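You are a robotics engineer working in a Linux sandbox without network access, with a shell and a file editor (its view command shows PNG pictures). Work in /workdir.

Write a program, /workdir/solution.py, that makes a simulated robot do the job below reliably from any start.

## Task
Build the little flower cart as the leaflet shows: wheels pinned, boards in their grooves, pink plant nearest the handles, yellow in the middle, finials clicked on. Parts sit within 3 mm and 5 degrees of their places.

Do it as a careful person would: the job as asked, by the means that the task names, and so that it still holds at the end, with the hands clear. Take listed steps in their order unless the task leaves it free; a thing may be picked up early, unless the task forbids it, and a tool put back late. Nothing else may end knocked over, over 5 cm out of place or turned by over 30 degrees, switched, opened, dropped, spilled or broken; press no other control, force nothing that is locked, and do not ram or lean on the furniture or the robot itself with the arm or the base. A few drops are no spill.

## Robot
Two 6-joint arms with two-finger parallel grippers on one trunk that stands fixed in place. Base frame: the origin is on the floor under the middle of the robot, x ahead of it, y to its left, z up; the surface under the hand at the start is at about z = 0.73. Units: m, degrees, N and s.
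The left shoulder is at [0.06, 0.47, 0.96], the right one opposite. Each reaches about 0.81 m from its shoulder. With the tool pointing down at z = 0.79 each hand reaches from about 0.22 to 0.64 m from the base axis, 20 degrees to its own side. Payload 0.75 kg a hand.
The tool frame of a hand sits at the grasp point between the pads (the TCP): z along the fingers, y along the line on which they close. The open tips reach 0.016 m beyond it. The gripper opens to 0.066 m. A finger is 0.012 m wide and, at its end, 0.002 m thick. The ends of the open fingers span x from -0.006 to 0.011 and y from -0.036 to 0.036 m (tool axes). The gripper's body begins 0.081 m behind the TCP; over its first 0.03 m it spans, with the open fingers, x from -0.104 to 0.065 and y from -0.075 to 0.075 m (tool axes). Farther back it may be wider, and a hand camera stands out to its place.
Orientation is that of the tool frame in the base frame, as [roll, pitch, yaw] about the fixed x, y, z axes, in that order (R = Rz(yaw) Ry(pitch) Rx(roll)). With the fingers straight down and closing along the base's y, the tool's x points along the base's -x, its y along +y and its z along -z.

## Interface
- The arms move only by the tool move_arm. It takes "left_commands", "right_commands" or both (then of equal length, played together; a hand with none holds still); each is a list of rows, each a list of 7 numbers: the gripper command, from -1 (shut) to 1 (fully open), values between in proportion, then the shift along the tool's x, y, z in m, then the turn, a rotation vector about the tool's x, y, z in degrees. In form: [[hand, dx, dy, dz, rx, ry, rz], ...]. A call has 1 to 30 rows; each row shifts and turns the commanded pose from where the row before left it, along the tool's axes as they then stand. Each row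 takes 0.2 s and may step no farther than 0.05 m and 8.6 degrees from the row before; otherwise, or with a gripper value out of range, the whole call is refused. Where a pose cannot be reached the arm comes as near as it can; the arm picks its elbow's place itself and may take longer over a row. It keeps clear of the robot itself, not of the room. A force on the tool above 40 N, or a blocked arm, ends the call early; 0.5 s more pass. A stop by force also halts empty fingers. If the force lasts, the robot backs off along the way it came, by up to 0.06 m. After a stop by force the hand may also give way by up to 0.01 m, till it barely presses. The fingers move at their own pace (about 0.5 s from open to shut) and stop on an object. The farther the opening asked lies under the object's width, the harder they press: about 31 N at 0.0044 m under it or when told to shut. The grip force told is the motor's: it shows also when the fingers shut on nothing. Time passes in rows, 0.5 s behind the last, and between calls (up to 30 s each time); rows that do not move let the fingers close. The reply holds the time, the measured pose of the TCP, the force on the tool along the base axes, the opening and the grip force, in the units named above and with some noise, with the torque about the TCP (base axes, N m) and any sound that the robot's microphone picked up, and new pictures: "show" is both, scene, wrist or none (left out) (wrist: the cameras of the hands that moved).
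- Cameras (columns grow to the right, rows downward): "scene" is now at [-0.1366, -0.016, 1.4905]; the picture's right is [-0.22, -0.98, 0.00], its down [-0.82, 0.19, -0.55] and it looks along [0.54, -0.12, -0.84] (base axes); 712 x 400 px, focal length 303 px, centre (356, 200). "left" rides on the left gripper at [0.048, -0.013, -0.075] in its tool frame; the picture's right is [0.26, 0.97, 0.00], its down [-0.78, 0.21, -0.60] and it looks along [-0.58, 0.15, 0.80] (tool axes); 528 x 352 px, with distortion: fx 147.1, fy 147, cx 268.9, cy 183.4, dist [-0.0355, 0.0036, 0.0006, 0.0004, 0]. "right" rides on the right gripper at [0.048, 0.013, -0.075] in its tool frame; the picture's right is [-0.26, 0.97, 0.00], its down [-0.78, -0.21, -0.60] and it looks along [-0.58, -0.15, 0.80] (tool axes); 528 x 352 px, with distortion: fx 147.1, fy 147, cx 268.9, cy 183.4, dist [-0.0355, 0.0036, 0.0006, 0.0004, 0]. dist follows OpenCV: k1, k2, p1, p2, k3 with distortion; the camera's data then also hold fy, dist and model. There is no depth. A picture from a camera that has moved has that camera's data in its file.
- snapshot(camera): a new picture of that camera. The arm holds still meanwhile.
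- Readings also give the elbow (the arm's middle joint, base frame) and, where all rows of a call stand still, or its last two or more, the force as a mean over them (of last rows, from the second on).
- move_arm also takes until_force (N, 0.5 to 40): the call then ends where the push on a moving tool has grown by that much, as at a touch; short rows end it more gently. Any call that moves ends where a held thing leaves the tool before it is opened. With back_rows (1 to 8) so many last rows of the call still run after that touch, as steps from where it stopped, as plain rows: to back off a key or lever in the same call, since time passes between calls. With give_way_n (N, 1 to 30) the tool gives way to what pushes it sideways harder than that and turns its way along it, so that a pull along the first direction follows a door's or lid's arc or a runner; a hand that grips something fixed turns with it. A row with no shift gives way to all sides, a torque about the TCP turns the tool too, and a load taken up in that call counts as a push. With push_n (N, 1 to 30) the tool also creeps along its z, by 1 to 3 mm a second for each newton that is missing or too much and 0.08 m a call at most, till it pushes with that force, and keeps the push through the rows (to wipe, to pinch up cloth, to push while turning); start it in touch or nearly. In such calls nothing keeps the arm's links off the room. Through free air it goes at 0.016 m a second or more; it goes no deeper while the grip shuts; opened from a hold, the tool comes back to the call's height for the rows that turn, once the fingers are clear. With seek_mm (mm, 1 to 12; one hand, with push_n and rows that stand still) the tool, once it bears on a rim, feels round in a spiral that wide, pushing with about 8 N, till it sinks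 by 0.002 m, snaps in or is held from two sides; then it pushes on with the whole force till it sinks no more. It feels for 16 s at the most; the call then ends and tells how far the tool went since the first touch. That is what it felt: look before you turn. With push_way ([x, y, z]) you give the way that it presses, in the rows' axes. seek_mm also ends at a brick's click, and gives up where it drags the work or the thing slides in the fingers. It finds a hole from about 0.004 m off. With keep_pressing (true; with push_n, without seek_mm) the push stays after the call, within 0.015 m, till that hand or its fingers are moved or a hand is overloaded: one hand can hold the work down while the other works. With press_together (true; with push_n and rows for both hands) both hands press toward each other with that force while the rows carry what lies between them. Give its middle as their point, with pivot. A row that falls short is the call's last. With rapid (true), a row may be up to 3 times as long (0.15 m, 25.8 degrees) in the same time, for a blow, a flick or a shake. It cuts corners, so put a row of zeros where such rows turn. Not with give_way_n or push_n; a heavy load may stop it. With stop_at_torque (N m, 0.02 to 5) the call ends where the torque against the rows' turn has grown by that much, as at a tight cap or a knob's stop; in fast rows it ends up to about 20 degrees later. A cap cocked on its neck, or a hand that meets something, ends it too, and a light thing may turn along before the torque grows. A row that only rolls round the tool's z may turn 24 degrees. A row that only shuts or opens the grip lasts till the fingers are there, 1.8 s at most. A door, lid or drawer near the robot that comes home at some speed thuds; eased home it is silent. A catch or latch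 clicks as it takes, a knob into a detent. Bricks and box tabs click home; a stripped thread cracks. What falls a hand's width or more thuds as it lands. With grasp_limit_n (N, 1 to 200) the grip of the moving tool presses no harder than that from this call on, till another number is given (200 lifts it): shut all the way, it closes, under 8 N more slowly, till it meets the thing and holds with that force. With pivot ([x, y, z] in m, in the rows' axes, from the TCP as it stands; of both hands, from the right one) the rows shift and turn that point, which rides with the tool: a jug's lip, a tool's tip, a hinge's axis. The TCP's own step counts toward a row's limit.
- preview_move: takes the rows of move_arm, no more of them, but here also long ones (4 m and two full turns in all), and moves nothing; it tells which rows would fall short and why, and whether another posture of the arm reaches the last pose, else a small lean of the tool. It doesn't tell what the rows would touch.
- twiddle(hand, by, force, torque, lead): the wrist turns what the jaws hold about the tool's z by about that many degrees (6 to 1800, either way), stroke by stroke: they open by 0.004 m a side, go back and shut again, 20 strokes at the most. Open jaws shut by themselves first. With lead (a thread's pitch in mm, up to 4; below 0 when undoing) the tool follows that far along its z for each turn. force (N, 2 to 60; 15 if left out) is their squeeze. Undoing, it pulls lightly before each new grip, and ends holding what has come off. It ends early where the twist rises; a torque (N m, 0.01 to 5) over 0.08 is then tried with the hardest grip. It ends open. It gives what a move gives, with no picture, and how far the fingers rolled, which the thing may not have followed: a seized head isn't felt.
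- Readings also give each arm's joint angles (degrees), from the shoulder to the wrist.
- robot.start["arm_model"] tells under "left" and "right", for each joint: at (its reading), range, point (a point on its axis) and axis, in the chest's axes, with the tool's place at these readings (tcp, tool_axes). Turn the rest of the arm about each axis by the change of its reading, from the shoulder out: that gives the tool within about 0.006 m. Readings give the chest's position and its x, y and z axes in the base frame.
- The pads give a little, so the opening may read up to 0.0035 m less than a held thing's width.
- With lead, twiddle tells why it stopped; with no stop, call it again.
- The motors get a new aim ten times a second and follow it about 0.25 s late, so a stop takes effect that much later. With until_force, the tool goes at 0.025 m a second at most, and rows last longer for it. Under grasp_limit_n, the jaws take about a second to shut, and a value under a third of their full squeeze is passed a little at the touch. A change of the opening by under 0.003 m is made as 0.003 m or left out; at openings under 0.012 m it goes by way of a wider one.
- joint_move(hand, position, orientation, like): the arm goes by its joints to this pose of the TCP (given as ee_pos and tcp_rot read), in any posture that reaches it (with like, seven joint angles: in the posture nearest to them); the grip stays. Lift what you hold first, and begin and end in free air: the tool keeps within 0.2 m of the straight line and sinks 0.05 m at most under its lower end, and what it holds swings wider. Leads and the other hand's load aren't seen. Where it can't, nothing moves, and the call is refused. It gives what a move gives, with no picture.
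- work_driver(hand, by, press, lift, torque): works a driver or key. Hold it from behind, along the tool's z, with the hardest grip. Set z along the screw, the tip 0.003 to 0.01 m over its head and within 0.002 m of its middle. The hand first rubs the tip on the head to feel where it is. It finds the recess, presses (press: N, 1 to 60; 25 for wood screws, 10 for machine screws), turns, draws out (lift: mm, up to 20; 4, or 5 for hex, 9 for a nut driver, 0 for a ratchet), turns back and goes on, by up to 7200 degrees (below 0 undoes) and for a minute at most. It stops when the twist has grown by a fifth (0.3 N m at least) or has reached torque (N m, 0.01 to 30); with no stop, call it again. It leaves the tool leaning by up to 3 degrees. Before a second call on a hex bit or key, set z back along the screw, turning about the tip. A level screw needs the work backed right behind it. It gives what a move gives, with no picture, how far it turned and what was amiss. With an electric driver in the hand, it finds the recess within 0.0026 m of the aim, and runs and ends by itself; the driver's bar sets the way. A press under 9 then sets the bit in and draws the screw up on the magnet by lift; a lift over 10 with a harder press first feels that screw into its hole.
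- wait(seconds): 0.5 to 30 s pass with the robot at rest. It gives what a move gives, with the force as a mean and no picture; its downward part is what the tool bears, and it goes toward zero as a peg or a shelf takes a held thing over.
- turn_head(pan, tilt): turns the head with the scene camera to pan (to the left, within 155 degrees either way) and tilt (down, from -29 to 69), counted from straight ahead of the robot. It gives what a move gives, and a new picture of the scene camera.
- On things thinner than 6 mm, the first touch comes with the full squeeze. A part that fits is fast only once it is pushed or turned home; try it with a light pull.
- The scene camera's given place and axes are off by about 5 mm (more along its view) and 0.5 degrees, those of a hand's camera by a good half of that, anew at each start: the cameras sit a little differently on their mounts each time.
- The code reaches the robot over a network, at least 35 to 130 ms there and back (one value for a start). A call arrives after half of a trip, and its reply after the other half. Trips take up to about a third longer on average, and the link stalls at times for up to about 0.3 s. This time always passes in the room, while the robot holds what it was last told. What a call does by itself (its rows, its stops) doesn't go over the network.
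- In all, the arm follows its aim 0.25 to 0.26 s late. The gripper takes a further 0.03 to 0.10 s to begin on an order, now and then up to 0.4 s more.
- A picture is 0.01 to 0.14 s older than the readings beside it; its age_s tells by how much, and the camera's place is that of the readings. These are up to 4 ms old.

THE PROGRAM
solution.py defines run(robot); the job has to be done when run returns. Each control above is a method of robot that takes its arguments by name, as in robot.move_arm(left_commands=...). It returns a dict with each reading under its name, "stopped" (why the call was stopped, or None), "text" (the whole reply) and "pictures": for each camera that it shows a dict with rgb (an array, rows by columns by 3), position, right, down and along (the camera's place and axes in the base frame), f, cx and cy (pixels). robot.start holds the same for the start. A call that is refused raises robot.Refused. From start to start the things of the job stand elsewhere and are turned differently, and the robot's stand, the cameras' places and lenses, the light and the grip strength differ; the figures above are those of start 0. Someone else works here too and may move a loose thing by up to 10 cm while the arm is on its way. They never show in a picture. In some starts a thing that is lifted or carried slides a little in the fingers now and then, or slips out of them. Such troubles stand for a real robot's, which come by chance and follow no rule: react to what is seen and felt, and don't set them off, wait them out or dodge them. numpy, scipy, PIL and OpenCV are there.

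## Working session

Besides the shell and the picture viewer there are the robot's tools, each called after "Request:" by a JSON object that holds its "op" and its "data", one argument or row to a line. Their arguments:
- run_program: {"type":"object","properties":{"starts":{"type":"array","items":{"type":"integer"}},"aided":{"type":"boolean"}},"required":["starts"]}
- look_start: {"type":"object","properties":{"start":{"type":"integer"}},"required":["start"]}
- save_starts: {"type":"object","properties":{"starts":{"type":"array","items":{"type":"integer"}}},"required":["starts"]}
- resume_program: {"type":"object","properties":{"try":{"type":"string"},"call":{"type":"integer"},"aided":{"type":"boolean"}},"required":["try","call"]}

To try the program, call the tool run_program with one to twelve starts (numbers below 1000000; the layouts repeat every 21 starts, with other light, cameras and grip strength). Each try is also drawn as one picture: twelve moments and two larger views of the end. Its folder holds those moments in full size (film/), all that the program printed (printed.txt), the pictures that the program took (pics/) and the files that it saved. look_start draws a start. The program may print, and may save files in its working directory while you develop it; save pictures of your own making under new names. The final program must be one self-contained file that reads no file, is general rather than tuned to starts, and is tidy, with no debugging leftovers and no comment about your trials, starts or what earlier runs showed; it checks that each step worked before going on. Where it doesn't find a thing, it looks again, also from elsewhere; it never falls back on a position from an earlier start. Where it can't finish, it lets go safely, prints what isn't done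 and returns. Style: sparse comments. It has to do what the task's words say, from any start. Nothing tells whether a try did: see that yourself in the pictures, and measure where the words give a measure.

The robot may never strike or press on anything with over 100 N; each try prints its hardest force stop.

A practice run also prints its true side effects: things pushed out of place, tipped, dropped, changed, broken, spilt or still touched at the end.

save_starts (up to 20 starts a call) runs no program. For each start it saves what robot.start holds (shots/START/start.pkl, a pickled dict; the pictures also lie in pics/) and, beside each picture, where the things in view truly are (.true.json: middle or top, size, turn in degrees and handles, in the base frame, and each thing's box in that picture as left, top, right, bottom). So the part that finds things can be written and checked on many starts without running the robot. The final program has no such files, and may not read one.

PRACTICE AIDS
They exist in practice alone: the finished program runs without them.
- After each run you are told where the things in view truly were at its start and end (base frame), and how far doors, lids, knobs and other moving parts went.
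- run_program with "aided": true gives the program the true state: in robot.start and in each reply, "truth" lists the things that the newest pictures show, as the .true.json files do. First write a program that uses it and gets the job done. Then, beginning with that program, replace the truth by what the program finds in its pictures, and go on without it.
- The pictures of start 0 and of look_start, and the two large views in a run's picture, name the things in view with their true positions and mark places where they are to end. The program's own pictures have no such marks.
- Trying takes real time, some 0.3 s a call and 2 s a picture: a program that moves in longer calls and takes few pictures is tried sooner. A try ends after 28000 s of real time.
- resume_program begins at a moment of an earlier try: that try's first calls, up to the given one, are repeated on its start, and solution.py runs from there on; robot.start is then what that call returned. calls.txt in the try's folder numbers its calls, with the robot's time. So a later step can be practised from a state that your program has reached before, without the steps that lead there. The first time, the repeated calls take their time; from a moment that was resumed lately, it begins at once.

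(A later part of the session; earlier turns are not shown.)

```bash
cd /workdir; cat dev/55_plan.py dev/65_fit.py
```

```text
# ---------------------------------------------------------------- keeping clear of things

def beads(xs, ys, zs, r):
    """Balls (x, y, z, r) that line the faces of a box given in mm."""
    grids = [np.linspace(lo + r, hi - r, int((hi - lo - 2 * r) / (1.6 * r)) + 2) for lo, hi in (xs, ys, zs)]
    points = np.array(list(itertools.product(*grids)))
    skin = ((points == points.min(0)) | (points == points.max(0))).any(1)
    return np.c_[points[skin], np.full(skin.sum(), r + 5)] * MM


def skin(shape, step, r):
    points = np.r_[shape.hull, shape.outline(EX, step)[0], shape.outline(EY, step)[0]]
    points = points[np.unique(np.round(points / step * 2), axis=0, return_index=True)[1]]
    return np.c_[points, np.full(len(points), r)]


def finger_beads(shape):
    tip = skin(Shape(shape.solids[:1]), 0.005, 0)
    tip[:, 3] = 0.001 + 0.05 * (PAD[2] - tip[:, 2])
    return np.r_[tip, skin(Shape([Block(BLACK, (-40, -24, 27, *ys), (-81, -24, 27, *ys)) for ys in
                                  [np.sign(shape.centre[1]) * np.array([6, 27])]]), 0.012, 0.005)]


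FINGER_BEADS = [finger_beads(shape) for shape in FINGERS]
PALM_BEADS = np.concatenate([beads(*sides, 11) for sides in PALM_BOXES] + [[(0, 0, z * MM, 0.046) for z in (-135, -165, -195)]])
OUTPOSTS = np.array([(3, -33, 16), (3, 33, 16), (0, -58, -45), (0, 58, -45), (0, -75, -90), (0, 75, -90), (-104, 0, -110),
                     (-70, 0, -135), (65, 0, -85), (-42, 0, -200), (42, 0, -200), (0, -42, -200), (0, 42, -200)]) * MM


def hand_beads(gap, load=None):
    """Balls that cover a hand opened so far, and its load (shape, pose in the tool)."""
    balls = [PALM_BEADS] + [b + (0, s * gap / 2, 0, 0) for s, b in zip((-1, 1), FINGER_BEADS)]
    if load:
        balls.append(skin(load[0], max(0.006, load[0].radius / 12), 0.001))
        balls[-1][:, :3] = put(load[1], balls[-1][:, :3])
    return np.concatenate(balls)


def gaps(bodies, points, radii):
    """The distance (up to 3 cm) from each ball to the bodies."""
    least = np.full(len(points), 0.03) + radii
    low, high = points.min(0) - least.max(), points.max(0) + least.max()
    for shape, T in bodies:
        centre = put(T, shape.centre)
        if np.linalg.norm(centre - np.clip(centre, low, high)) < shape.radius:
            local = put(inv(T), points)
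            k = np.flatnonzero(np.maximum(shape.low - local, local - shape.high).max(1) < least)
            least[k] = np.minimum(least[k], shape.distance(local[k]))
    return least - radii


class Room:
    """What one arm has to keep clear of. The other arm gets a wider berth, or the robot refuses to move."""

    def __init__(self, arm, without=(), more=(), alone=False):
        self.arm, world = arm, arm.world
        without = [arm, *without, *(world.arms if alone else ())]
        self.bodies = [(t.shape, t.pose()) for t in world.solids() if not any(map(t.rides_on, without))]
        self.bodies += [*more, *((shape, pose()) for shape in (BEYOND, *world.strangers)), *(() if alone else world.links(arm))]
        self.limbs = [body for body in self.bodies if body[0] in (PALM, LINK, *FINGERS)]

    def clearance(self, postures, balls):
        points, radii = [], []
        for q in postures:
            _, places, T = chain(self.arm.shoulder, q)
            points += [put(T, balls[:, :3]), np.linspace(places[2], places[3], 8)]
            radii += [balls[:, 3], np.full(8, 0.05)]
        points, radii = np.concatenate(points), np.concatenate(radii)
        return min((points[:, 2] - radii).min() - TABLE, gaps(self.bodies, points, radii).min(),
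                   gaps(self.limbs, points, radii + self.arm.world.berth).min())

    def between(self, a, b):
        n = int(max(np.linalg.norm((b - a) * LEVER) / 0.02, abs(b - a).max() / 6.5)) + 1
        return list(np.linspace(a, b, n + 1)[1:])

    def raised(self, q):
        """Postures like q with the hand backed off, higher up or drawn in."""
        _, places, T = chain(self.arm.shoulder, q)
        inward = unit((self.arm.shoulder - places[3]) * (1, 1, 0))
        shifts = [EZ * up + inward * back
                  for up, back in ((0.05, 0), (0.05, 0.03), (0.11, 0.03), (0.11, 0.09), (0.18, 0.08), (0.22, 0.18))]
        for by in shifts + [-0.05 * T[:3, 2], 0.08 * inward]:
            p = solve(self.arm.shoulder, shifted(T, by))
            if p[2] > LOWEST[2] - 5:
                yield np.clip(np.r_[p[:3], q[3:] if abs(p[3] - q[3]) > 40 else p[3:]], LOWEST - 5, HIGHEST + LEEWAY)

    def route(self, goal, balls, effort):
        """Postures from here to the goal that keep well clear, or None. Trees are grown from both ends till they meet."""
        ends, rng = (self.arm.posture(), goal), np.random.default_rng(0)
        gap = [self.clearance([q], balls) for q in ends]

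        def far(a, b):
            return np.linalg.norm((a - b) * LEVER)

        def free(a, b):
            steps = self.between(a, b)
            return all(self.clearance([q], balls) > min(0.02, *(g - 0.002 + 0.08 * far(q, end) for end, g in zip(ends, gap)))
                       for _, q in sorted(enumerate(steps), key=lambda step: (step[0] * 0.618 + 0.5) % 1))

        trees = [[[end]] + [[end, q] for q in self.raised(end) if free(end, q)] for end in ends]
        pairs = sorted(itertools.product(*trees),
                       key=lambda pair: sum(map(far, pair[0] + pair[1][:0:-1], pair[0][1:] + pair[1][::-1])))
        for i in range(effort):
            for out, back in pairs:
                if free(out[-1], back[-1]):
                    way, postures = out + back[::-1], []
                    while len(way) > 1:
                        k = next(k for k in range(len(way) - 1, 0, -1) if k == 1 or free(way[0], way[k]))
                        postures, way = postures + self.between(way[0], way[k]), way[k:]
                    return postures
            mine, others, pairs = trees[i % 2], trees[1 - i % 2], []
            twig = mine[int(len(mine) * rng.random() ** 0.6)]
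            pull = (0, -10, 5, 0, 0, 0) + 0.2 * (ends[1 - i % 2] - twig[-1])
            q = np.clip(twig[-1] + rng.random() * (rng.normal(size=6) * (12, 12, 18, 20, 18, 30) + pull), LOWEST, HIGHEST)
            if chain(self.arm.shoulder, q)[1][3, 0] > 0.1 and free(twig[-1], q):
                mine.append(twig + [q])
                pairs = [(mine[-1], min(others, key=lambda other: far(other[-1], q)))[::1 - 2 * (i % 2)]]
        return None


# ---------------------------------------------------------------- ways to hold the parts

ROUGH = 5  # the least cost of a hold that is good only for moving a part about on the table


def pinch(point, closing, approach, depth):
    """The tool's pose with its fingertips `depth` mm beyond a point."""
    y, z = unit(closing), unit(approach)
    R = np.stack([cross(y, z), y, z], 1)
    return pose((np.array(point) + z * depth) * MM - R @ PAD, R)


class Grasp:
    """T is the tool's pose on the part. With skew, the fingers come at a slant and the part rights itself in them."""

    def __init__(self, T, width, spare, cost=0.0, skew=0):
        self.held, self.width, self.opening, self.skew = T, width * MM, min(width + spare, 66) * MM, skew
        self.T = T @ pose(PAD) @ pose(R=rx(skew)) @ pose(-PAD)
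        self.cost, self.rough = cost + (skew / 14) ** 2, cost >= ROUGH


class Kind:
    """A sort of part: how it can lie, its grasps, the turns that leave it the same, and the points that go in first."""

    def __init__(self, shape, rests, grasps=(), turns=(np.eye(3),), tips=()):
        self.shape, self.rests, self.grasps, self.tips = shape, rests, grasps, np.multiply(tips, MM)
        for g in grasps:
            points = put(inv(g.held), skin(shape, 0.008, 0)[:, :3])
            g.back = PAD[2] + 0.012 - points[np.linalg.norm(points[:, :2], axis=1) < 0.025, 2].min(initial=-0.012)
        self.turns, self.costs = np.array([pose(R=R) for R in turns]), np.array([g.cost for g in grasps])
        self.balanced = np.array([abs(put(g.held, PAD)[0]) < 0.06 for g in grasps], bool)
        self.fine = self.balanced & np.array([not g.rough for g in grasps], bool)
        taking, holding, self.backing = (np.reshape(poses, (-1, 1, 4, 4)) for poses in (
            [g.T for g in grasps], [g.held for g in grasps], [pose((0, 0, -g.back)) for g in grasps]))
        self.taking, self.holding = self.turns @ taking, self.turns @ holding


def leaning(point, width, spare, depth, tilts, cost=0.0, skews=(0,), turned=np.eye(3), blind=0.25):
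    """Pinches from above; `blind` is the cost of a tilt that puts the camera right over the part."""
    return [Grasp(pinch(point, turned @ EY, turned @ ry(tilt) @ -EZ, depth), width, spare,
                  cost + blind * max(1 - abs(tilt - 30) / 35, 0), skew) for tilt in tilts for skew in skews]


def end_on(low, high):
    return [Grasp(pinch((0, 0, (low + high) / 2), s * EZ, -EX, depth), high - low, 12, ROUGH + 2 - depth)
            for s in (1, -1) for depth in (2, 0)]


def lying(point, width, spare, angles, depth=0, tilts=(-41, -46, -52)):
    """Rough holds for a thing on its side, with the jaws at an angle to the line across it; flat ones reach farthest."""
    return [g for a in angles for flip in (0, 180)
            for g in leaning(point, width, spare, depth, tilts, ROUGH + 2 - depth, turned=rx(a + flip) @ ry(90))]


ROUND, HALF, UPRIGHT = [rz(a) for a in range(0, 360, 10)], [rz(0), rz(180)], np.eye(3)
TILTS = (0, 15, -15, 30, -30, 42, -42, 55, -55)
ANY_TILT = [*range(-64, 65, 8), *(s * tilt for tilt in range(72, 150, 10) for s in (1, -1))]
SKEWS, STANDING = (0, 8, -8, 14, -14, 20, -20), [Rest(UPRIGHT, 360)]


def propped(tip, *angles):
    return [Rest(tip(angle), 360, PROPPED) for angle in angles]


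def board_kind(shape, off_middle, near_end):
    """Held by its faces; one that lies flat is first taken by its edges."""
    grasps = [g for x in (0, off_middle, -off_middle)
              for g in leaning((x, 0, 12), 6, 18, 4, TILTS[:7], (x * MM / shape.high[0]) ** 2 * 2)]
    grasps += [g for s in (1, -1) for g in leaning((s * near_end, 0, 0), 38, 14, 1.2, TILTS[:5], 1, (0, 14, -14), rx(90))]
    rests = [Rest(rx(90), 180), Rest(UPRIGHT, 180, 15), *propped(rx, 30, 60), *propped(lambda a: ry(a) @ rx(90), 15)]
    return Kind(shape, rests, grasps, HALF + [R @ rx(180) for R in HALF], [(s * shape.high[0] / MM, 0, -19) for s in (-1, 1)])


KINDS = {
    'wheel rack': Kind(WHEEL_RACK, STANDING,
                       [g for a in (0, 180) for g in leaning((-30, 0, 22), 51, 5, 1, TILTS[:7], turned=rz(a))]
                       + [g for a in (0, 180) for x in (-26, -45, -64) for y in (-42.2, 42.2)
                          for g in leaning((x, y, 22), 15.5, 6, 1, TILTS[:7], 0.5, (0, 14, -14, 22, -22, 30, -30), rz(a))]),
    'board rack': Kind(BOARD_RACK, STANDING),
    'chassis': Kind(CHASSIS, STANDING, [g for x in (-26.5, 26.5) for a in (90, -90)
                                        for g in leaning((x, 0, 60), 17, 18, 1, TILTS[:7], turned=rz(a))]),
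    'wheel': Kind(WHEEL, [Rest(UPRIGHT, 1, 20), Rest(rx(90), 180), *propped(rx, 25, 45, 68)],
                  [Grasp(pinch((33, 0, 0), EZ, -EX, 2.5), 8, 18, skew=s) for s in SKEWS[:5]]
                  + leaning((0, 0, 9.5), 23, 15, 5, TILTS[:7], 9),
                  ROUND + [R @ rx(180) for R in ROUND], [(0, 0, -11), (0, 0, 11)]),
    'linch pin': Kind(PIN, [Rest(ry(90), 360), Rest(rx(180), 1, 30)],
                      leaning((0, 0, 9), 12, 10, 2, ANY_TILT, blind=2) + end_on(-18.5, 16.5)
                      + lying((0, 0, 8), 18.5, 10, (40, -40), 2, (37, -37, 50, -50))
                      + lying((0, 0, 8), 18.5, 10, (40, -40)) + lying((0, 0, 8), 12, 10, (0,)),
                      ROUND, [(0, 0, -19)]),
    'side board': board_kind(SIDE_BOARD, 25, 45),
    'tail board': board_kind(TAIL_BOARD, 20, 28),
    'pole': Kind(POLE, [Rest(UPRIGHT, 1, 20), Rest(ry(90), 360), *propped(ry, 35, 65, 115)],
                 leaning((0, 0, 110), 10, 18, 4, TILTS) + leaning((0, 0, 80), 10, 14, 2, ANY_TILT, 1)
                 + [g for z in (15, 45, 120) for g in leaning((0, 0, z), 10, 10, 2, (90, 65, 115, -90, -65, -115), ROUGH)],
                 ROUND, [(0, 0, 0)]),
    'canopy': Kind(CANOPY, [Rest(UPRIGHT, 180)],
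                   [g for x in (0, 25, -25, 45, -45) for g in leaning((x, 0, 43), 18, 20, 1.5, TILTS[:7], (x / 50) ** 2, SKEWS)]
                   + [g for x in (65, -65, 95, -95) for g in leaning((x, 0, 43), 18, 16, 1, TILTS[:5], 0, (20, -20, 26, -26))],
                   HALF, [(-109, 0, 33), (109, 0, 33)]),
    'finial': Kind(FINIAL, [Rest(ry(81), 360), Rest(UPRIGHT, 1), Rest(rx(180), 1, FALLEN)],
                   leaning((0, 0, 3), 18, 12, 3, ANY_TILT) + end_on(-12, 12)
                   + lying((0, 0, 3), 19, 14, (0, 25, -25), 1) + lying((0, 0, -1), 24.5, 10, (50, -50), 1), ROUND, [(0, 0, -12)]),
    **{name + ' plant': Kind(shape, [Rest(UPRIGHT, 1), Rest(ry(90), 360, 12)],
                             leaning((0, 0, 38), 46, 20, 2, (*TILTS, 68, -68, 85, -85, 110, -110), blind=5), ROUND, [(0, 0, 0)])
       for name, shape in PLANTS.items()}}


class Slot:
    """A part's place on the chassis (mm). It goes in against the direction `out`, by `depth` from the first touch,
    and finds its way in from `play` off; on its way there it keeps `clear` above that. It is home within `slack`."""

    def __init__(self, name, place, depth, play, clear=12, R=UPRIGHT, out=EZ, slack=1.8):
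        self.name, self.T, self.out = name, pose(np.multiply(place, MM), R), out
        self.depth, self.play, self.clear, self.slack = depth * MM, play * MM, clear * MM, slack * MM
        self.part, self.fast, self.redone = None, False, 0

    def filled(self):
        return self.part is not None and self.part.parent is not None and not self.part.held()


def leaflet_steps():
    sides = (-1, 1)
    return [*(Slot('wheel', (40, s * 62.2, 39), 40.8, 3, 8, rx(90), s * EY, 0.8) for s in sides[::-1]),
            *(Slot('linch pin', (40, s * 80.8, 45), 19, 0.5) for s in sides),
            Slot('tail board', (-90, 0, 75), 34, 0.4, R=rz(90)),
            *(Slot('side board', (0, s * 42, 75), 34, 0.4) for s in sides),
            *(Slot(name + ' plant', (x, 0, 56), 8, 1.8, 45) for name, x in zip(PLANTS, (-53, 0, 53))),
            *(Slot('pole', (s * 109, 0, 56), 24, 1.5, 30) for s in sides),
            Slot('canopy', (0, 0, 153), 24, 1.8),
            *(Slot('finial', (s * 109, 0, 214), 8, 1.4, slack=2.8) for s in sides)]


# ---------------------------------------------------------------- choosing arm and grasp

DRAGGED = EZ * MM


class Site:
    """A pose at which a part is taken or put; `out` is the shift that takes it clear of there.

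    A hold far off the middle will do only where the part is dragged. The giver is the arm that holds it out.
    Coming at a part in a way that has failed more than once costs extra.
    """

    def __init__(self, part, T, out, taking=False, slot=None, giver=None):
        self.part, self.T, self.out, self.slot, self.giver = part, T, out, slot, giver
        self.grips, self.costs, self.checked = part.kind.taking if taking else part.kind.holding, {}, set()
        self.shunned = part.shunned if taking else []

    def stops(self, g, turn):
        """The tool's poses at the part, backed off from it, and with the part taken clear."""
        tools = self.T @ self.grips[g, turn]
        return np.array([tools, tools @ self.part.kind.backing[g, 0], pose(self.out) @ tools])

    def cost(self, arm):
        """For each grasp and turn; what the hand would hit counts only once it is checked."""
        if arm not in self.costs:
            self.costs[arm] = np.full(self.grips.shape[:2], np.inf)
            kind, free = self.part.kind, arm is not self.giver and arm.load in (None, self.part)
            apt = kind.fine if self.slot else kind.balanced | (self.out is DRAGGED)
            down = np.nonzero((self.grips[..., :3, 2] @ self.T[2, :3] < -0.35) & apt[:, None] & free)
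            stops = self.stops(*down)
            failures = sum((stops[0, :, :3, :3] * R).sum((1, 2)) > 2.6 for R in self.shunned)
            self.costs[arm][down] = arm.strain(stops).mean(0) + 3 * np.clip(failures - 1, 0, 3)
        return self.costs[arm]

    def check(self, arm, g, turn):
        if (arm, g, turn) in self.checked:
            return True
        self.checked.add((arm, g, turn))
        part, grasp = self.part, self.part.kind.grasps[g]
        at, backed, lifted = arm.postures(self.stops(g, turn))
        itself = [(t.shape, self.T @ inv(part.pose()) @ t.pose()) for t in arm.world.solids()
                  if t.rides_on(part) and (t is not part or t.shape not in (CHASSIS, WHEEL) and self.out is not DRAGGED)]
        if self.giver:
            itself += self.giver.bodies(self.T @ inv(part.T))
        gap = min(Room(arm, [part], itself, True).clearance(np.linspace(at, backed, 3), hand_beads(grasp.opening)),
                  Room(arm, [part], (), True).clearance(np.linspace(at, lifted, 4)[1:], hand_beads(grasp.width)))
        self.costs[arm][g, turn] += np.inf if gap < -0.001 else (max(0.004 - gap, 0) / 0.003) ** 2
        return False


class InHand(Site):
    def __init__(self, arm):
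        self.part, self.holder = arm.load, arm

    def cost(self, arm):
        return np.array([[0 if arm is self.holder and g is arm.grasp else np.inf] for g in self.part.kind.grasps])

    def check(self, arm, g, turn):
        return True


class Move:
    """The cheapest way for an arm to bring a part from one site to another."""

    def __init__(self, arm, source, target):
        self.arm, self.source, self.target, self.part = arm, source, target, source.part
        kind, tables = self.part.kind, (source.cost(arm), target.cost(arm))
        costs = kind.costs + tables[0].min(1) + tables[1].min(1)
        self.g = costs.argmin()
        self.cost, self.grasp, self.picks = costs[self.g], kind.grasps[self.g], [t[self.g].argmin() for t in tables]
        self.turns = kind.turns[self.picks]

    def checked(self):
        return all(site.check(self.arm, self.g, turn) for site, turn in zip((self.source, self.target), self.picks))


def cheapest(arms, routes, limit=40):
    """The moves of the best among routes (extra cost, [(source, target), ...]), or None."""
    heap = sorted((extra, i) for i, (extra, _) in enumerate(routes))
    while heap:
        bound, i = heapq.heappop(heap)
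        moves = [min((Move(arm, *leg) for arm in arms), key=lambda m: m.cost) for leg in routes[i][1]]
        cost = routes[i][0] + sum(m.cost for m in moves)
        if cost <= bound + 1e-9 and all(m.checked() for m in moves):
            return moves
        if cost < limit:
            heapq.heappush(heap, (cost, i))
    return None


def viewpoints(arm, target, near, far):
    """Poses of the tool whose camera shows a point past the fingers, with the directions of view and the distances."""
    rng, n = np.random.default_rng(2), 10000
    R = Rotation.from_euler('ZYZ', rng.random((n, 3)) * (360, 75, 360) + (0, 105, 0), degrees=True).as_matrix()
    down, distance = rng.uniform(5, 62, n) * DEG, rng.uniform(near, far, n)
    ray = unit(np.c_[-np.sin(down), rng.uniform(-0.6, 0.6, n) * down, np.cos(down)])
    fingers = [(shape, pose((0, s * WIDEST / 2, 0))) for s, shape in zip((-1, 1), FINGERS)]
    past = np.min([gaps(fingers, arm.mount[:3, 3] + ray * d, 0.14 * d) for d in (0.05, 0.07, 0.09, 0.105)], 0) > 0
    tools = np.tile(np.eye(4), (n, 1, 1))
    tools[:, :3, :3] = R
    tools[:, :3, 3] = target - np.einsum('nij,nj->ni', R, arm.mount[:3, 3] + ray * distance[:, None])
    return tools[past], np.einsum('nij,nj->ni', R, ray)[past], distance[past]


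# ---------------------------------------------------------------- putting a part into its place

class Fitting:
    """Brings the part that an arm holds into its slot. Places are told as shifts of the part's tips from home."""

    def __init__(self, job, arm, slot, spin):
        self.job, self.arm, self.slot, self.part, self.cart = job, arm, slot, arm.load, job.cart
        self.base = job.canopy if slot.name == 'finial' else job.cart
        self.home = slot.T @ spin
        if self.base is not job.cart:
            self.home = pose((np.sign(self.base.T[0, 0] * slot.T[0, 3]) * 0.109, 0, 0.061), self.base.T[:3, :3].T) @ spin
        self.out, self.tips, self.cameras = slot.out, put(self.home, self.part.kind.tips), [arm]
        self.shifts = self.locate()

    def locate(self):
        return put(inv(self.base.pose()) @ self.part.pose(), self.part.kind.tips) - self.tips

    def across(self, shifts):
        return np.linalg.norm(shifts - (shifts @ self.out)[..., None] * self.out, axis=-1)

    def tool(self, shifts):
        shifts, span, middle = np.broadcast_to(shifts, self.tips.shape), self.tips[-1] - self.tips[0], self.tips.mean(0)
        d = np.r_[shifts.mean(0), cross(span, shifts[-1] - shifts[0]) / max(span @ span, 1e-9)]
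        return self.base.pose() @ nudged(pose(middle), d) @ pose(-middle) @ self.home @ inv(self.part.T)

    def doubt(self):
        T, spread, out = self.part.pose(), self.part.doubt(self.base), self.base.pose()[:3, :3] @ self.out
        tips = [(np.eye(3) - 0.6 * np.outer(out, out)) @ carried(T, pose(p))[:3] for p in put(T, self.part.kind.tips)]
        return np.sqrt(np.mean([np.trace(M @ spread @ M.T) for M in tips]))

    def watch(self):
        """Brings the free hand to where its camera tells most."""
        job, arm, other = self.job, self.arm, self.job.other(self.arm)
        tools = [self.tool(self.out * h) for h in (self.slot.depth, 0)] + [self.tool(0) @ pose((0, 0, -arm.grasp.back))]
        moving = [body for T in tools for body in arm.bodies(T)]
        target = put(self.base.pose(), self.tips.mean(0) + self.out * (self.slot.depth + 0.008))
        views = job.views(other, target, 0.1, 0.3, Room(other, more=moving), lambda ways: -2 * ways[:, 2])
        rated = [(job.foresee(other, q, (self.base, self.part), self.doubt) / 0.0001 + cost / 6, i)
                 for i, (cost, q) in enumerate(views)]
        for rating, i in sorted(rated):
            helps = rating - views[i][0] / 6 < 0.85 * self.doubt() / 0.0001
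            way = helps and job.route(other, views[i][1], moving, 60)
            if way:
                other.follow(way)
                self.cameras.append(other)
                return

    def measure(self, touched=False):
        """Looks at the part and the cart. A touch may have shifted or tipped the cart and turned the part in the fingers."""
        self.arm.check_hold()
        self.cart.loosen(sigmas((2.5, 2.5, 0.5), (1.5, 0.7, 1.2)) if touched else ON_TABLE / 20)
        if touched:
            self.part.loosen(sigmas((0.5, 0.05, 0.5), (0.5, 2, 0.5)), PAD)
        seen, group = False, self.job.group(self.cart)
        for arm in self.cameras:
            sight = self.job.sight(arm)
            seen |= bool(sight.fit(*group, doubting=[self.cart]))
            sight.fit(self.part, doubting=[self.part])
        self.shifts = self.locate()
        if touched:
            self.cart.level()
        if not seen:
            self.cart.inspected = False
            raise Trouble('the cart is not where it was')

    def gates(self):
        """For each stage of the way in: the tips' shifts at the first touch, and the tips that touch."""
        mouth = np.tile(self.out * self.slot.depth, (len(self.tips), 1))
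        if 'board' not in self.slot.name:
            return [(mouth, np.ones(len(mouth), bool))]
        along, lead = unit(self.tips[1] - self.tips[0]), 0.008 * self.out
        return [(mouth + 0.001 * along + [0 * lead, lead], np.array([True, False])),
                (mouth - 0.0004 * along - [lead, 0 * lead], np.array([False, True]))]

    def entries(self, mouth, leading):
        """Taps the leading tips at the opening, farther and farther off the aim; yields whenever they go in."""
        arm, slot = self.arm, self.slot
        for attempt in range(24):
            aside = rz(137.5 * attempt)[:2, 0] * slot.play * 0.6 * np.sqrt(attempt % 12)
            goal = mouth + np.outer(leading, frame(self.out)[:, :2] @ aside)
            arm.glide(self.tool(goal + self.out * 0.004))
            self.measure()
            for again in range(6):
                for height in (0.004, 0.0027, 0.0014)[again == 0:]:
                    arm.glide(self.tool(goal + self.out * height))
                if self.across(self.locate() - goal)[leading].max() < max(slot.play / 2.5, 0.0003) * (1 + again / 4):
                    break
            for height in (-0.001, -0.004):
                arm.glide(self.tool(goal + self.out * height), free=False)
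            self.measure(True)
            beyond = (self.shifts - mouth)[leading]
            if (beyond @ self.out).max() < -0.002 and self.across(beyond).max() < 0.004:
                yield
        self.part.awry = True
        raise Trouble(f'the {slot.name} does not go in')

    def height(self):
        return (self.shifts @ self.out).max()

    def push_home(self):
        """Whether the part goes all the way in, or so far that it drops home when let go."""
        wheel, heights = self.slot.name == 'wheel', [np.inf, np.inf, self.height()]
        while heights[-1] > self.slot.slack:
            if len(heights) > 10 or heights[-3] - heights[-1] < 0.001 and not wheel:
                return heights[-1] < (0.0013 if wheel else 0.0035)
            self.arm.glide(self.tool(self.out * max(heights[-1] - 0.022, -0.0007 if wheel else 0.0004)), 0.005, False)
            self.measure(True)
            heights.append(self.height())
        return True

    def seat(self):
        """Takes the part to be in its slot: a wheel stays where it is on the axle, the others drop home."""
        axial = (self.shifts @ self.out).mean() if self.slot.name == 'wheel' else 0
        self.part.set(self.base, shifted(self.home, self.out * axial), sigmas(0.6, min(0.003 / self.part.shape.radius ** 2, 2)))
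        return self.part.T

    def proud(self):
        return (self.locate() @ self.out).max() > self.slot.slack + 0.0009

    def release(self):
        job, part, slot, seated = self.job, self.part, self.slot, self.seat()
        slot.part, slot.fast, part.last_seen = part, False, part.middle()
        job.let_go(self.arm)
        self.cart.loosen(ON_TABLE / 5)
        evidence = sum(job.look(arm, part).presence(part) for arm in self.cameras)
        job.park(job.other(self.arm))
        if (evidence < 0.15 or self.proud()) and not job.sits(part, self.base, seated):
            raise Trouble(f'the {slot.name} has not stayed in its place')
        if self.proud() and slot.redone < 2:
            slot.part, slot.redone = None, slot.redone + 1
            raise Trouble(f'the {slot.name} is not home')

    def run(self):
        self.part.loosen(sigmas((1, 0.05, 1), (0.3, 3, 0.3)), PAD)
        self.cart.loosen(ON_TABLE / 5)
        for rider in self.job.group(self.cart)[1:]:
            rider.loosen(sigmas(0.3, 0.2))
        self.job.look(self.arm, self.part)
        if self.doubt() > self.slot.play / 2.5:
            self.watch()
        self.measure()
        try:
            *first, last = (self.entries(*gate) for gate in self.gates())
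            for entries in first:
                next(entries)
            if not any(self.push_home() for _ in itertools.islice(last, 4)):
                self.part.awry = True
                raise Trouble(f'the {self.slot.name} sticks')
        except Trouble:
            with contextlib.suppress(Trouble):
                if self.arm.load:
                    self.arm.check_hold()
                    self.arm.glide(self.tool(self.out * (self.slot.depth + self.slot.clear)), 0.005, False)
            if not self.arm.load and self.height() < self.slot.depth:
                self.seat()
            raise
        self.release()
```

```bash
cd /workdir; cat dev/50_arm.py dev/10_math.py; cat dev/t50.py dev/off.py
```

```text
# ---------------------------------------------------------------- the arms

UPPER, FORE, HAND, KINK = np.hypot(0.3, 0.06), 0.3, 0.1997, np.arctan2(0.06, 0.3) / DEG
LOWEST, HIGHEST = np.array([[-150, -90, 27, -120, 14, -168], [150, 68.8, 165, 120, 118, 168]])
LEEWAY = np.array([3, 1.3, 3, 3, 3, 3])
LEVER = np.array([9, 9, 6, 3.5, 3.5, 1.5]) * MM
SAG = np.array([0, 1.92, 1.5, 7.2, 4.4, 0])
PAD, WIDEST, SQUEEZE = np.array([3.4, 0, 16]) * MM, 0.066, 0.0045


class Trouble(Exception):
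    """A step did not work out; it may be tried anew."""


class Missing(Trouble):
    """A search of the whole table has not turned up a part."""


class Halted(Trouble):
    """The robot ended a move early."""


def chain(shoulder, q):
    """Each joint's axis and place, and the tool's pose."""
    A = rz(q[0])
    elbow = shoulder + A @ ry(q[1] + KINK)[:, 2] * UPPER
    B = A @ ry(q[1] + q[2] - 90)
    wrist = elbow + B[:, 0] * FORE
    C = B @ rx(q[3]) @ ry(q[4])
    axes = np.array([EZ, A[:, 1], A[:, 1], B[:, 0], C[:, 1], C[:, 0]])
    return axes, np.array([shoulder, shoulder, elbow, wrist, wrist, wrist]), pose(wrist + C[:, 0] * HAND, C @ rx(q[5]) @ ry(90))


def solve(shoulder, T):
    """The joint angles for poses of the tool, with the wrist bent downward; NaN where it is too far."""
    x, y, z, p = np.moveaxis(T[..., :3, :], -1, 0)
    w = p - z * HAND - shoulder
    d = np.linalg.norm(w, axis=-1)
    d = np.where((d > 0.1) & (d < UPPER + FORE), d, np.nan)
    lean = np.arccos(w[..., 2] / d) - np.arccos((UPPER ** 2 + d * d - FORE ** 2) / (2 * UPPER * d))
    bend = np.arccos((d * d - UPPER ** 2 - FORE ** 2) / (2 * UPPER * FORE))
    side = unit(cross(EZ, w))
    ahead = cross(side, EZ) * np.sin(lean + bend)[..., None] + EZ * np.cos(lean + bend)[..., None]
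    zs, zu, za, ya, xa = ((a * b).sum(-1) for a, b in ((z, side), (z, cross(ahead, side)), (z, ahead), (y, ahead), (x, ahead)))
    return np.stack([np.arctan2(w[..., 1], w[..., 0]), lean - KINK * DEG, bend + KINK * DEG,
                     np.arctan2(zs, -zu), np.arccos(np.clip(za, -1, 1)), np.arctan2(ya, -xa)], -1) / DEG


def told_pose(reply, side):
    return pose(reply[side + '_ee_pos'], Rotation.from_euler('xyz', reply[side + '_tcp_rot'], degrees=True).as_matrix())


class Servo:
    """How far the joints stay behind their orders, from weight and friction; refined with every free move."""

    def __init__(self):
        self.k, self.P = np.zeros(13), np.diag([0.05] * 12 + [0.02]) ** 2

    def weigh(self, sigma):
        self.k[12] = self.P[12] = self.P[:, 12] = 0
        self.P[12, 12] = sigma ** 2

    def terms(self, q, way):
        axes, places, T = chain(np.zeros(3), q)
        arm = -cross(axes, places[3] + 0.06 * T[:3, 2] - places)[:, 2]
        upper = 0.55 * np.hypot(*places[2, :2]) * np.sign(q[1] + KINK) * np.eye(6)[1]
        give = way * (0, 1.19, 0, 0, 0, 0) - SAG
        newton = -cross(axes, T[:3, 3] - places)[:, 2] * give / 13
        return give * (arm + upper) + way * (0.15, 0.13, 0.41, 0.14, 0.19, 0.2), np.c_[np.eye(6), np.diag(way), newton]

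    def lag(self, q, way):
        usual, H = self.terms(q, way)
        return usual + H @ self.k

    def learn(self, q, way, lag):
        axes, places, T = chain(np.zeros(3), q)
        scatter = np.linalg.solve(np.c_[cross(axes, T[:3, 3] - places), axes].T, np.diag(sigmas(0.35, 0.15))) / DEG
        H, surprise = self.terms(q, way)[1], lag - self.lag(q, way)
        self.P[:6, :6] += np.eye(6) * 0.006 ** 2
        S = H @ self.P @ H.T + scatter @ scatter.T + np.diag(np.where(abs(way) < 1, 1, 0.03) ** 2)
        K = np.linalg.solve(S, H @ self.P).T
        if surprise @ np.linalg.solve(S, surprise) < 40:
            self.k, self.P = self.k + K @ surprise, self.P - K @ S @ K.T


class Arm:
    """An arm whose true posture is its reading plus estimated offsets."""

    DRIFT = sigmas(1.0, 0.3)

    def __init__(self, world, robot, side):
        self.world, self.robot, self.side = world, robot, side
        s = 1 if side == 'left' else -1
        self.signs = np.array([-s, 1, 1, -s, 1, -s])
        self.shoulder = np.array([0.06, s * 0.47, 0.96])
        self.offsets, self.drift = np.zeros(6), np.zeros(6)
        self.k_offsets, self.k_drift = world.allot(np.array([1.0, 1.0, 1.2, 3, 3, 3]) * DEG), world.allot(self.DRIFT)
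        axes = [[s * 0.2566, -0.7755, -0.5769], [0.9665, s * 0.2049, s * 0.1544], [0, -0.5972, 0.8021]]
        self.mount = pose((0.048, -s * 0.013, -0.075), Rotation.from_matrix(axes).as_matrix())
        self.camera = Thing(world, side, None, self, self.mount, sigmas(2.5, 0.4))
        self.palm = Thing(world, 'palm', PALM, self, pose())
        self.fingers = [Thing(world, 'finger', shape, self, pose()) for shape in FINGERS]
        self.load = self.grasp = self.q = self.command = None
        self.grip, self.mishaps, self.view = 1.0, 0, View(robot.start['pictures'][side])
        self.servo, self.way = Servo(), np.zeros(6)
        self.read(robot.start)
        world.arms.append(self)

    def read(self, reply):
        self.gap = reply[self.side + '_finger_gap']
        for s, finger in zip((-1, 1), self.fingers):
            finger.T = pose((0, s * self.gap / 2, 0))
        self.stands_at(told_pose(reply, self.side), np.delete(reply[self.side + '_joint angles'], 2) * self.signs)

    def stands_at(self, T, roughly=None):
        q = solve(self.shoulder, T)
        if roughly is not None and not abs(q - roughly).max() < 5:
            q = roughly
        kept = 1 if self.q is None else np.exp(-np.linalg.norm((q - self.q) * LEVER) / 0.4)
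        P, k = self.world.P, self.k_drift
        P[k] *= kept
        P[:, k] *= kept
        P[k, k] += np.diag(self.DRIFT ** 2) * (1 - kept ** 2)
        self.q, self.drift, self.known = q, self.drift * kept, None

    def amend(self, d):
        self.offsets = self.offsets + d[self.k_offsets] / DEG
        self.drift, self.known = self.drift + d[self.k_drift], None

    def unsettle(self):
        for k, sigma in ((self.k_offsets, np.array([0.3, 0.3, 0.3, 1, 1, 1]) * DEG), (self.k_drift, self.DRIFT * 1.5)):
            self.world.P[k, k] += np.diag(sigma ** 2)
        self.camera.loosen(sigmas(0.5, 0.1))

    def posture(self):
        return self.q + self.offsets

    def tool(self, posture):
        return nudged(chain(self.shoulder, posture)[2], self.drift)

    def pose(self):
        if self.known is None:
            self.known = self.tool(self.posture())
        return self.known

    def jacobian(self):
        axes, places, T = chain(self.shoulder, self.posture())
        J = np.zeros((6, World.SIZE))
        J[:, self.k_offsets] = np.c_[cross(axes, T[:3, 3] - places), axes].T
        J[:, self.k_drift] = np.eye(6)
        return J

    def postures(self, tools):
        """The postures for true poses of the tool."""
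        T = tools.copy()
        T[..., :3, :3], T[..., :3, 3] = turn(-self.drift[3:]) @ T[..., :3, :3], T[..., :3, 3] - self.drift[:3]
        return solve(self.shoulder, T)

    def reach(self, T):
        q = self.postures(T)
        return q if ((q > LOWEST - 5) & (q - self.offsets < HIGHEST + LEEWAY)).all() else None

    def strain(self, tools):
        """How awkward poses of the tool are; infinite if out of reach."""
        q = self.postures(tools)
        over = np.maximum(LOWEST + (10, 10, 16, 50, 22, 25) - q, q - HIGHEST + (10, 12, 10, 50, 15, 25))
        cost = np.maximum(0, over) ** 2 @ (0.01, 0.01, 0.004, 0.0004, 0.003, 0.002) + (q[..., 5] / 200) ** 2
        return np.where(((q > LOWEST) & (q - self.offsets < HIGHEST)).all(-1), cost + 3 * (1 + tools[..., 2, 2]), np.inf)

    def links(self, posture):
        _, places, _ = chain(self.shoulder, posture)
        return [(LINK, pose(a, frame(b - a))) for a, b in (places[1:3], places[2:4])]

    def bodies(self, T):
        """The hand and the links with the tool at T."""
        posture = self.reach(T)
        return [(t.shape, T @ t.T) for t in (self.palm, *self.fingers)] + ([] if posture is None else self.links(posture))

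    def beads(self):
        return hand_beads(self.gap, self.load and (self.load.shape, self.load.T))

    def call(self, control, **arguments):
        try:
            reply = getattr(self.robot, control)(**arguments)
        except self.robot.Refused as refusal:
            self.world.berth = min(self.world.berth + 0.005, 0.04)
            raise Trouble(f'{self.side} arm: {refusal}')
        for arm in self.world.arms:
            arm.read(reply)
        self.world.snaps += 'snap' in reply['text'].partition('heard:')[2].partition('\n')[0]
        if reply['stopped']:
            self.command = None
            raise Halted(f'{self.side} arm: {reply["stopped"]}')
        return reply

    def rows(self, rows):
        return self.call('move_arm', **{self.side + '_commands': rows})

    def order(self, command):
        T = chain(self.shoulder, command)[2]
        self.call('joint_move', hand=self.side, position=T[:3, 3].tolist(), like=np.insert(command * self.signs, 2, 0).tolist(),
                  orientation=Rotation.from_matrix(T[:3, :3]).as_euler('xyz', degrees=True).tolist())
        self.command = command

    def relax(self):
        """Orders the arm to where it is, so that it neither presses nor creeps."""
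        self.way = np.zeros(6)
        self.order(self.q + self.servo.lag(self.q, self.way))

    def step(self, posture, free=True):
        """A short move to a true posture. Friction is taken up first in the joints that turn back."""
        target = posture - self.offsets
        way = np.clip((target - self.q) * LEVER / 0.0003, -1, 1)
        if (abs(way - self.way) * (0, 1, 0.5, 0, 0, 0)).max() > 0.8:
            self.order(self.q + self.servo.lag(self.q, way * (0, 0.75, 0.5, 0, 0, 0)))
        self.way = way
        self.order(target + self.servo.lag(target, way))
        if free:
            self.servo.learn(target, way, self.command - self.q)

    def follow(self, postures):
        """A long move through true postures, one a row."""
        if self.command is None:
            self.command = self.q
            self.relax()
        targets, rows = np.array(postures) - self.offsets, []
        ways = np.clip(np.diff([self.q, *targets], axis=0) * LEVER / 0.0003, -1, 1)
        A = chain(self.shoulder, self.command)[2]
        for target, way in zip([self.q, *targets[:-1]], [ways[0], *ways[:-1]]):
            d = offset(A, chain(self.shoulder, target + self.servo.lag(target, way))[2])
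            n = int(max(np.linalg.norm(d[:3]) / 0.048, np.linalg.norm(d[3:]) / DEG / 8.3)) + 1
            steps = [inv(nudged(A, d * i / n)) @ nudged(A, d * (i + 1) / n) for i in range(n)]
            rows += [[self.grip, *step[:3, 3].tolist(), *(rotvec(step) / DEG).tolist()] for step in steps]
            A, self.way = nudged(A, d), way
        for i in range(0, len(rows), 30):
            self.rows(rows[i:i + 30])
        self.step(postures[-1])

    def glide(self, T, stride=0.012, free=True):
        """Goes straight to a true pose of the tool, in steps."""
        A = self.pose()
        d = offset(A, T)
        n = int(max(np.linalg.norm(d[:3]), 0.15 * np.linalg.norm(d[3:])) / stride) + 1
        postures = [self.reach(nudged(A, d * (i + 1) / n)) for i in range(n)]
        if any(q is None for q in postures):
            raise Trouble(f'the {self.side} arm cannot reach so far')
        for q in postures:
            self.step(q, free)

    def press(self, posture, newtons):
        """Bears straight down on what the fingers touch in this posture."""
        axes, places, T = chain(self.shoulder, posture)
        target, give = posture - self.offsets, -cross(axes, T[:3, 3] - places)[:, 2] * SAG / 13 * newtons
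        self.way = np.clip(give * LEVER / 0.0003, -1, 1)
        self.order(target + self.servo.lag(target, self.way) + give)

    def miss(self, T, points):
        """How far points on the tool are from where they would be at the pose T."""
        return put(T, points) - put(self.pose(), points)

    def check_hold(self):
        part = self.load
        if self.gap < 0.0015:
            self.load, part.awry = None, True
            part.lose()
            self.servo.weigh(0.02)
            raise Trouble(f'the {part.name} slipped out')
        if self.gap < self.grasp.width - SQUEEZE:
            part.awry = True
            raise Trouble(f'the {part.name} has slid in the fingers')

    def jaws(self, gap):
        self.grip = float(np.clip(2 * gap / WIDEST - 1, -1, 1))
        self.rows([[self.grip, 0, 0, 0, 0, 0, 0]])

    def open_wide(self):
        if self.grip < 1 and not self.load:
            self.jaws(WIDEST)
"""Builds the flower cart: wheels, linch pins, boards, poles and plants, canopy, finials.

Every part has a solid model. The models are fitted to the edges in the pictures, which
gives the parts' places and the arms' true postures; all moves are planned on these models.
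"""
import collections
import contextlib
import functools
import heapq
import itertools

import cv2
import numpy as np
from scipy.spatial.transform import Rotation

MM = 0.001
DEG = np.pi / 180
TABLE = 0.73
EX, EY, EZ = np.eye(3)


def unit(v):
    v = np.asarray(v, float)
    return v / np.maximum(np.linalg.norm(v, axis=-1, keepdims=True), 1e-12)


def cross(a, b):
    a, b = np.asarray(a), np.asarray(b)
    return np.stack([a[..., 1] * b[..., 2] - a[..., 2] * b[..., 1], a[..., 2] * b[..., 0] - a[..., 0] * b[..., 2],
                     a[..., 0] * b[..., 1] - a[..., 1] * b[..., 0]], -1)


def skew(v):
    return np.array([[0, -v[2], v[1]], [v[2], 0, -v[0]], [-v[1], v[0], 0]])


def turn(rotvec):
    angle = np.linalg.norm(rotvec)
    if angle < 1e-12:
        return np.eye(3)
    k = skew(np.asarray(rotvec) / angle)
    return np.eye(3) + np.sin(angle) * k + (1 - np.cos(angle)) * k @ k


def rotvec(R):
    return Rotation.from_matrix(R[:3, :3]).as_rotvec()


def rx(deg):
    c, s = np.cos(deg * DEG), np.sin(deg * DEG)
    return np.array([[1, 0, 0], [0, c, -s], [0, s, c]])


def ry(deg):
    c, s = np.cos(deg * DEG), np.sin(deg * DEG)
    return np.array([[c, 0, s], [0, 1, 0], [-s, 0, c]])


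def rz(deg):
    c, s = np.cos(deg * DEG), np.sin(deg * DEG)
    return np.array([[c, -s, 0], [s, c, 0], [0, 0, 1]])


def pose(p=(0, 0, 0), R=np.eye(3)):
    T = np.eye(4)
    T[:3, :3], T[:3, 3] = R, p
    return T


def inv(T):
    return pose(-T[:3, :3].T @ T[:3, 3], T[:3, :3].T)


def put(T, points):
    return np.asarray(points) @ T[:3, :3].T + T[:3, 3]


def shifted(T, by):
    return pose(T[:3, 3] + by, T[:3, :3])


def nudged(T, d):
    """T shifted by d[:3] and turned by d[3:] about its own origin, in the parent's axes."""
    return pose(T[:3, 3] + d[:3], turn(d[3:6]) @ T[:3, :3])


def offset(A, B):
    """The nudge that takes A to B."""
    return np.r_[B[:3, 3] - A[:3, 3], rotvec(B[:3, :3] @ A[:3, :3].T)]


def frame(z):
    """Some axes with this z."""
    z = unit(z)
    y = unit(cross(z, EX if abs(z[0]) < 0.9 else EY))
    return np.stack([cross(y, z), y, z], 1)


def heading(v):
    return np.arctan2(v[1], v[0]) / DEG


def wrap(deg):
    return (deg + 180) % 360 - 180
exec(open('/workdir/dev/off.py').read())
def pic(run,n): return load(glob.glob(f'/workdir/runs/{run}/pics/{n:03d}_*.png')[0])
def see(job,run,n,*parts):
    global picture
    keep=picture; picture=lambda r,k: pic(r,k)
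    try: return look_at(job,run,n,*parts)
    finally: picture=keep
"""offline dry run: perfect servo, perfect vision"""
exec(open('/workdir/dev/lib.py').read())
exec(open('/workdir/dev/wrap.py').read())
LAST=99; VERBOSE=0; SAVE_STATES=0; RESUME=HOOK=None; SAVE_CK=False; LOGF=sys.stdout
class Fake:
    Refused=Exception
    def __init__(s,n):
        s.start=pickle.load(open(f'/workdir/shots/{n}/start.pkl','rb')); s.r={k:v for k,v in s.start.items() if k!='pictures'}; s.r['stopped']=None; s.job=None; s.r['text']=''
    def set(s,side,T):
        a=[x for x in s.job.arms if x.side==side][0]; q=solve(a.shoulder,T)
        s.r[side+'_ee_pos']=T[:3,3]; s.r[side+'_tcp_rot']=Rotation.from_matrix(T[:3,:3]).as_euler('xyz',degrees=True); s.r[side+'_joint angles']=np.insert(q*a.signs,2,0)
    def sync(s,job):
        s.job=job
        for a in job.arms: s.set(a.side,chain(a.shoulder,a.q)[2]); s.r[a.side+'_finger_gap']=a.gap; a.reply=s.r
    def out(s,dt): s.r['time']+=dt; return dict(s.r)
    def joint_move(s,hand,position,orientation,like):
        s.set(hand,pose(position,Rotation.from_euler('xyz',orientation,degrees=True).as_matrix())); return s.out(0.9)
    def move_arm(s,**k):
        for side in ('left','right'):
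            rows=k.get(side+'_commands'); T=told_pose(s.r,side)
            if rows is None: continue
            for r in rows: T=T@pose(r[1:4],turn(np.array(r[4:])*DEG))
            s.set(side,T); g=(rows[-1][0]+1)*0.033
            s.r[side+'_finger_gap']=g if g>0 else s.width; n=len(rows)
        return s.out(0.7+0.2*n)
    def wait(s,seconds): return s.out(seconds)
    def turn_head(s,**k): return s.out(1)
    def snapshot(s,camera): return {'pictures':s.start['pictures']}
def dry():
    before(Job,'tug',lambda s,p,g,*a: note('TUG',p.name,mm((g-p.T)[:2,3])))
    Servo.lag=lambda s,q,w: np.zeros(6); Servo.learn=lambda *a: None
    def fit(s,*things,doubting=()):
        f=s.trace(*things); found=[t for t,n in zip(things,f.edges.seen) if n>5]
        if found: s.world.correct(f.J,f.noise,f.y,f.foreseen())
        s.found+=found; return found
    Sight.fit=fit; Sight.presence=lambda s,t: 0.6
    def find(s,part,sight,near=None): part.inspected=True; return True
    Eyes.find=find; Eyes.glance=lambda s: None; Eyes.overview=lambda s: s.park_both()
    def click(s): s.slots[-1].fast=s.slots[-2].fast=True
    f=Job.click_finials
    def cf(s):
        try: f(s)
        except Trouble as e:
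            if 'clicked' not in str(e): raise
        click(s)
    cf.__name__='click_finials'; Job.click_finials=cf
    before(Job,'grip',lambda s,m: setattr(SPY.robot,'width',m.grasp.width))
    global flush
    def flush():
        s=CUR['sight']; CUR['sight']=None
        if s is not None and VERBOSE: print('  @%d %s:'%(s.n,s.camera.name),' '.join(s.lines))
def checkpoint(run,step):
    global SPY
    SPY=Spy(Fake(0)); job=unpack(pickle.load(open(glob.glob(f'/workdir/runs/{run}*/ck{step:02d}.pkl')[0],'rb'))[2]); upgrade(job); SPY.robot.sync(job); return job
import re,ast
def layout(s):
    L=[]
    for f in glob.glob(f'/workdir/shots/{s}/pics/*.true.json')+glob.glob(f'/workdir/shots/{s}/*.true.json'):
        d=json.load(open(f)); L+=d if isinstance(d,list) else d.get('things',[])
    if s<10:
        for x in pickle.load(open(f'/workdir/runs/011_start{s}/log.pkl','rb')):
            for r in x:
                if isinstance(r,dict) and r.get('truth'): L+=r['truth']
    U=[]
    for t in L:
        if 'centre' in t and not any(u['name']==t['name'] and np.linalg.norm(np.subtract(u['centre'],t['centre']))<0.02 for u in U): U.append(t)
    return U
def from_truth(s):
    global SPY
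    SPY=Spy(Fake(s)); job=Job(SPY); SPY.robot.sync(job); L=layout(s); get=lambda n:[t for t in L if t['name']==n]
    flat=lambda t:pose((*t['centre'][:2],TABLE),rz(t['yaw'])); sg=sigmas((1,1,0.1),(0.05,0.05,0.3)); miss=[]
    job.canopy.set(None,flat(get('striped canopy')[0]),sg); job.cart.set(None,flat(get('cart chassis')[0])@pose((0.02,0,0)),sg)
    for p,c in zip(job.parts[2:5],PLANTS): p.set(None,flat(get(c+' potted plant')[0]),sg)
    F=get('ball finial')
    for p,t in zip(job.parts[5:7],F+[dict(centre=[0.6,0.5-0.1*i,0.739],yaw=50) for i in range(2)]): p.set(None,pose(t['centre'],rz(t['yaw']+180)@ry(81)),sg)
    W=get('wheel rack'); B=get('board rack'); wh=get('cart wheel'); po=get('canopy pole'); sb=get('side board'); tb=get('tail board')
    if W: T=flat(W[0])
    elif len(wh)==2: T=pose((*np.mean([t['centre'][:2] for t in wh],0),TABLE),rz(wh[0]['yaw']))@pose((0.045,0,0))
    elif len(po)==2: T=pose((*np.mean([t['centre'][:2] for t in po],0),TABLE),rz(po[0]['yaw']))@pose((-0.065,0,0))
    else: T=pose((0.58,-0.27,TABLE),rz(-88)); miss.append('W')
    job.racks[0].set(None,T,sg)
    if B: T=flat(B[0])
    elif tb: T=flat(tb[0])@pose((0,-0.05,0))
    elif len(sb)==2: T=pose((*np.mean([t['centre'][:2] for t in sb],0),TABLE),rz(sb[0]['yaw']))@pose((0,0.025,0))
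    else: T=pose((0.47,0.31,TABLE),rz(-88)); miss.append('B')
    job.racks[1].set(None,T,sg)
    lying=[t for t in get('linch pin') if t['centre'][2]<0.745]; pins=[p for p in job.parts if p.name=='linch pin']
    for p,t in zip(pins,lying): p.set(None,pose(t['centre'],rz(t['yaw'])@ry(90))@pose((0,0,0.0015)),sg)
    for p in job.parts+job.racks: p.inspected=True
    job.surveyed=True; job.world.strangers=[Shape([box(UNKNOWN,(527,600),np.array((-480,-424))+100*(s==5),(730,800))])]
    for a in job.arms:
        a.stands_at(pose(a.shoulder*(1,1.17,1)+(0.24,0,0.09),ry(180)))
        job.world.reset(a.k_offsets,np.eye(6)*(0.15*DEG)**2); job.world.reset(a.camera.k,np.diag(sigmas(0.4,0.15)**2))
    SPY.robot.sync(job); job.info='W %s lying %d finials %d %s'%(show(job.racks[0].T),len(lying),len(F),miss); return job
def picture(run,n):
    """the picture behind overlay number n"""
    d=(glob.glob(f'/workdir/runs/{run}')+glob.glob(f'/workdir/runs/{run}*'))[0]
    os_=sorted(int(f[-8:-4]) for f in glob.glob(d+'/o*.jpg')); ps=sorted(glob.glob(d+'/pics/*.png'),key=lambda f:int(os.path.basename(f).split('_')[0]))
    calls=[l.split() for l in open(d+'/calls.txt')]; snaps=[int(c[0]) for c in calls if c[-1]=='snapshot']
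    k=len(snaps)-snaps.index(n); return load(ps[-k])
def sight_at(job,run,n,gap=None):
    v=picture(run,n); name=v.path.split('_')[-1][:-4]
    if name=='scene': s=Sight(job.world,job.head,v)
    else:
        a=job.arms[name=='right']; a.stands_at(v.told@inv(a.mount))
        if gap is not None:
            a.gap=gap
            for sg,f in zip((-1,1),a.fingers): f.T=pose((0,sg*gap/2,0))
        s=Sight(job.world,a.camera,v)
    s.lines=[]; s.Es=[]; s.n=n; return s

def look_at(job,run,n,*parts,gap=0.066):
    s=sight_at(job,run,n,gap); job.sight=lambda arm=None: s; SPY.n=n; CUR['sight']=s
    if s.camera is not job.head: job.look(s.camera.parent,*parts)
    return s
```

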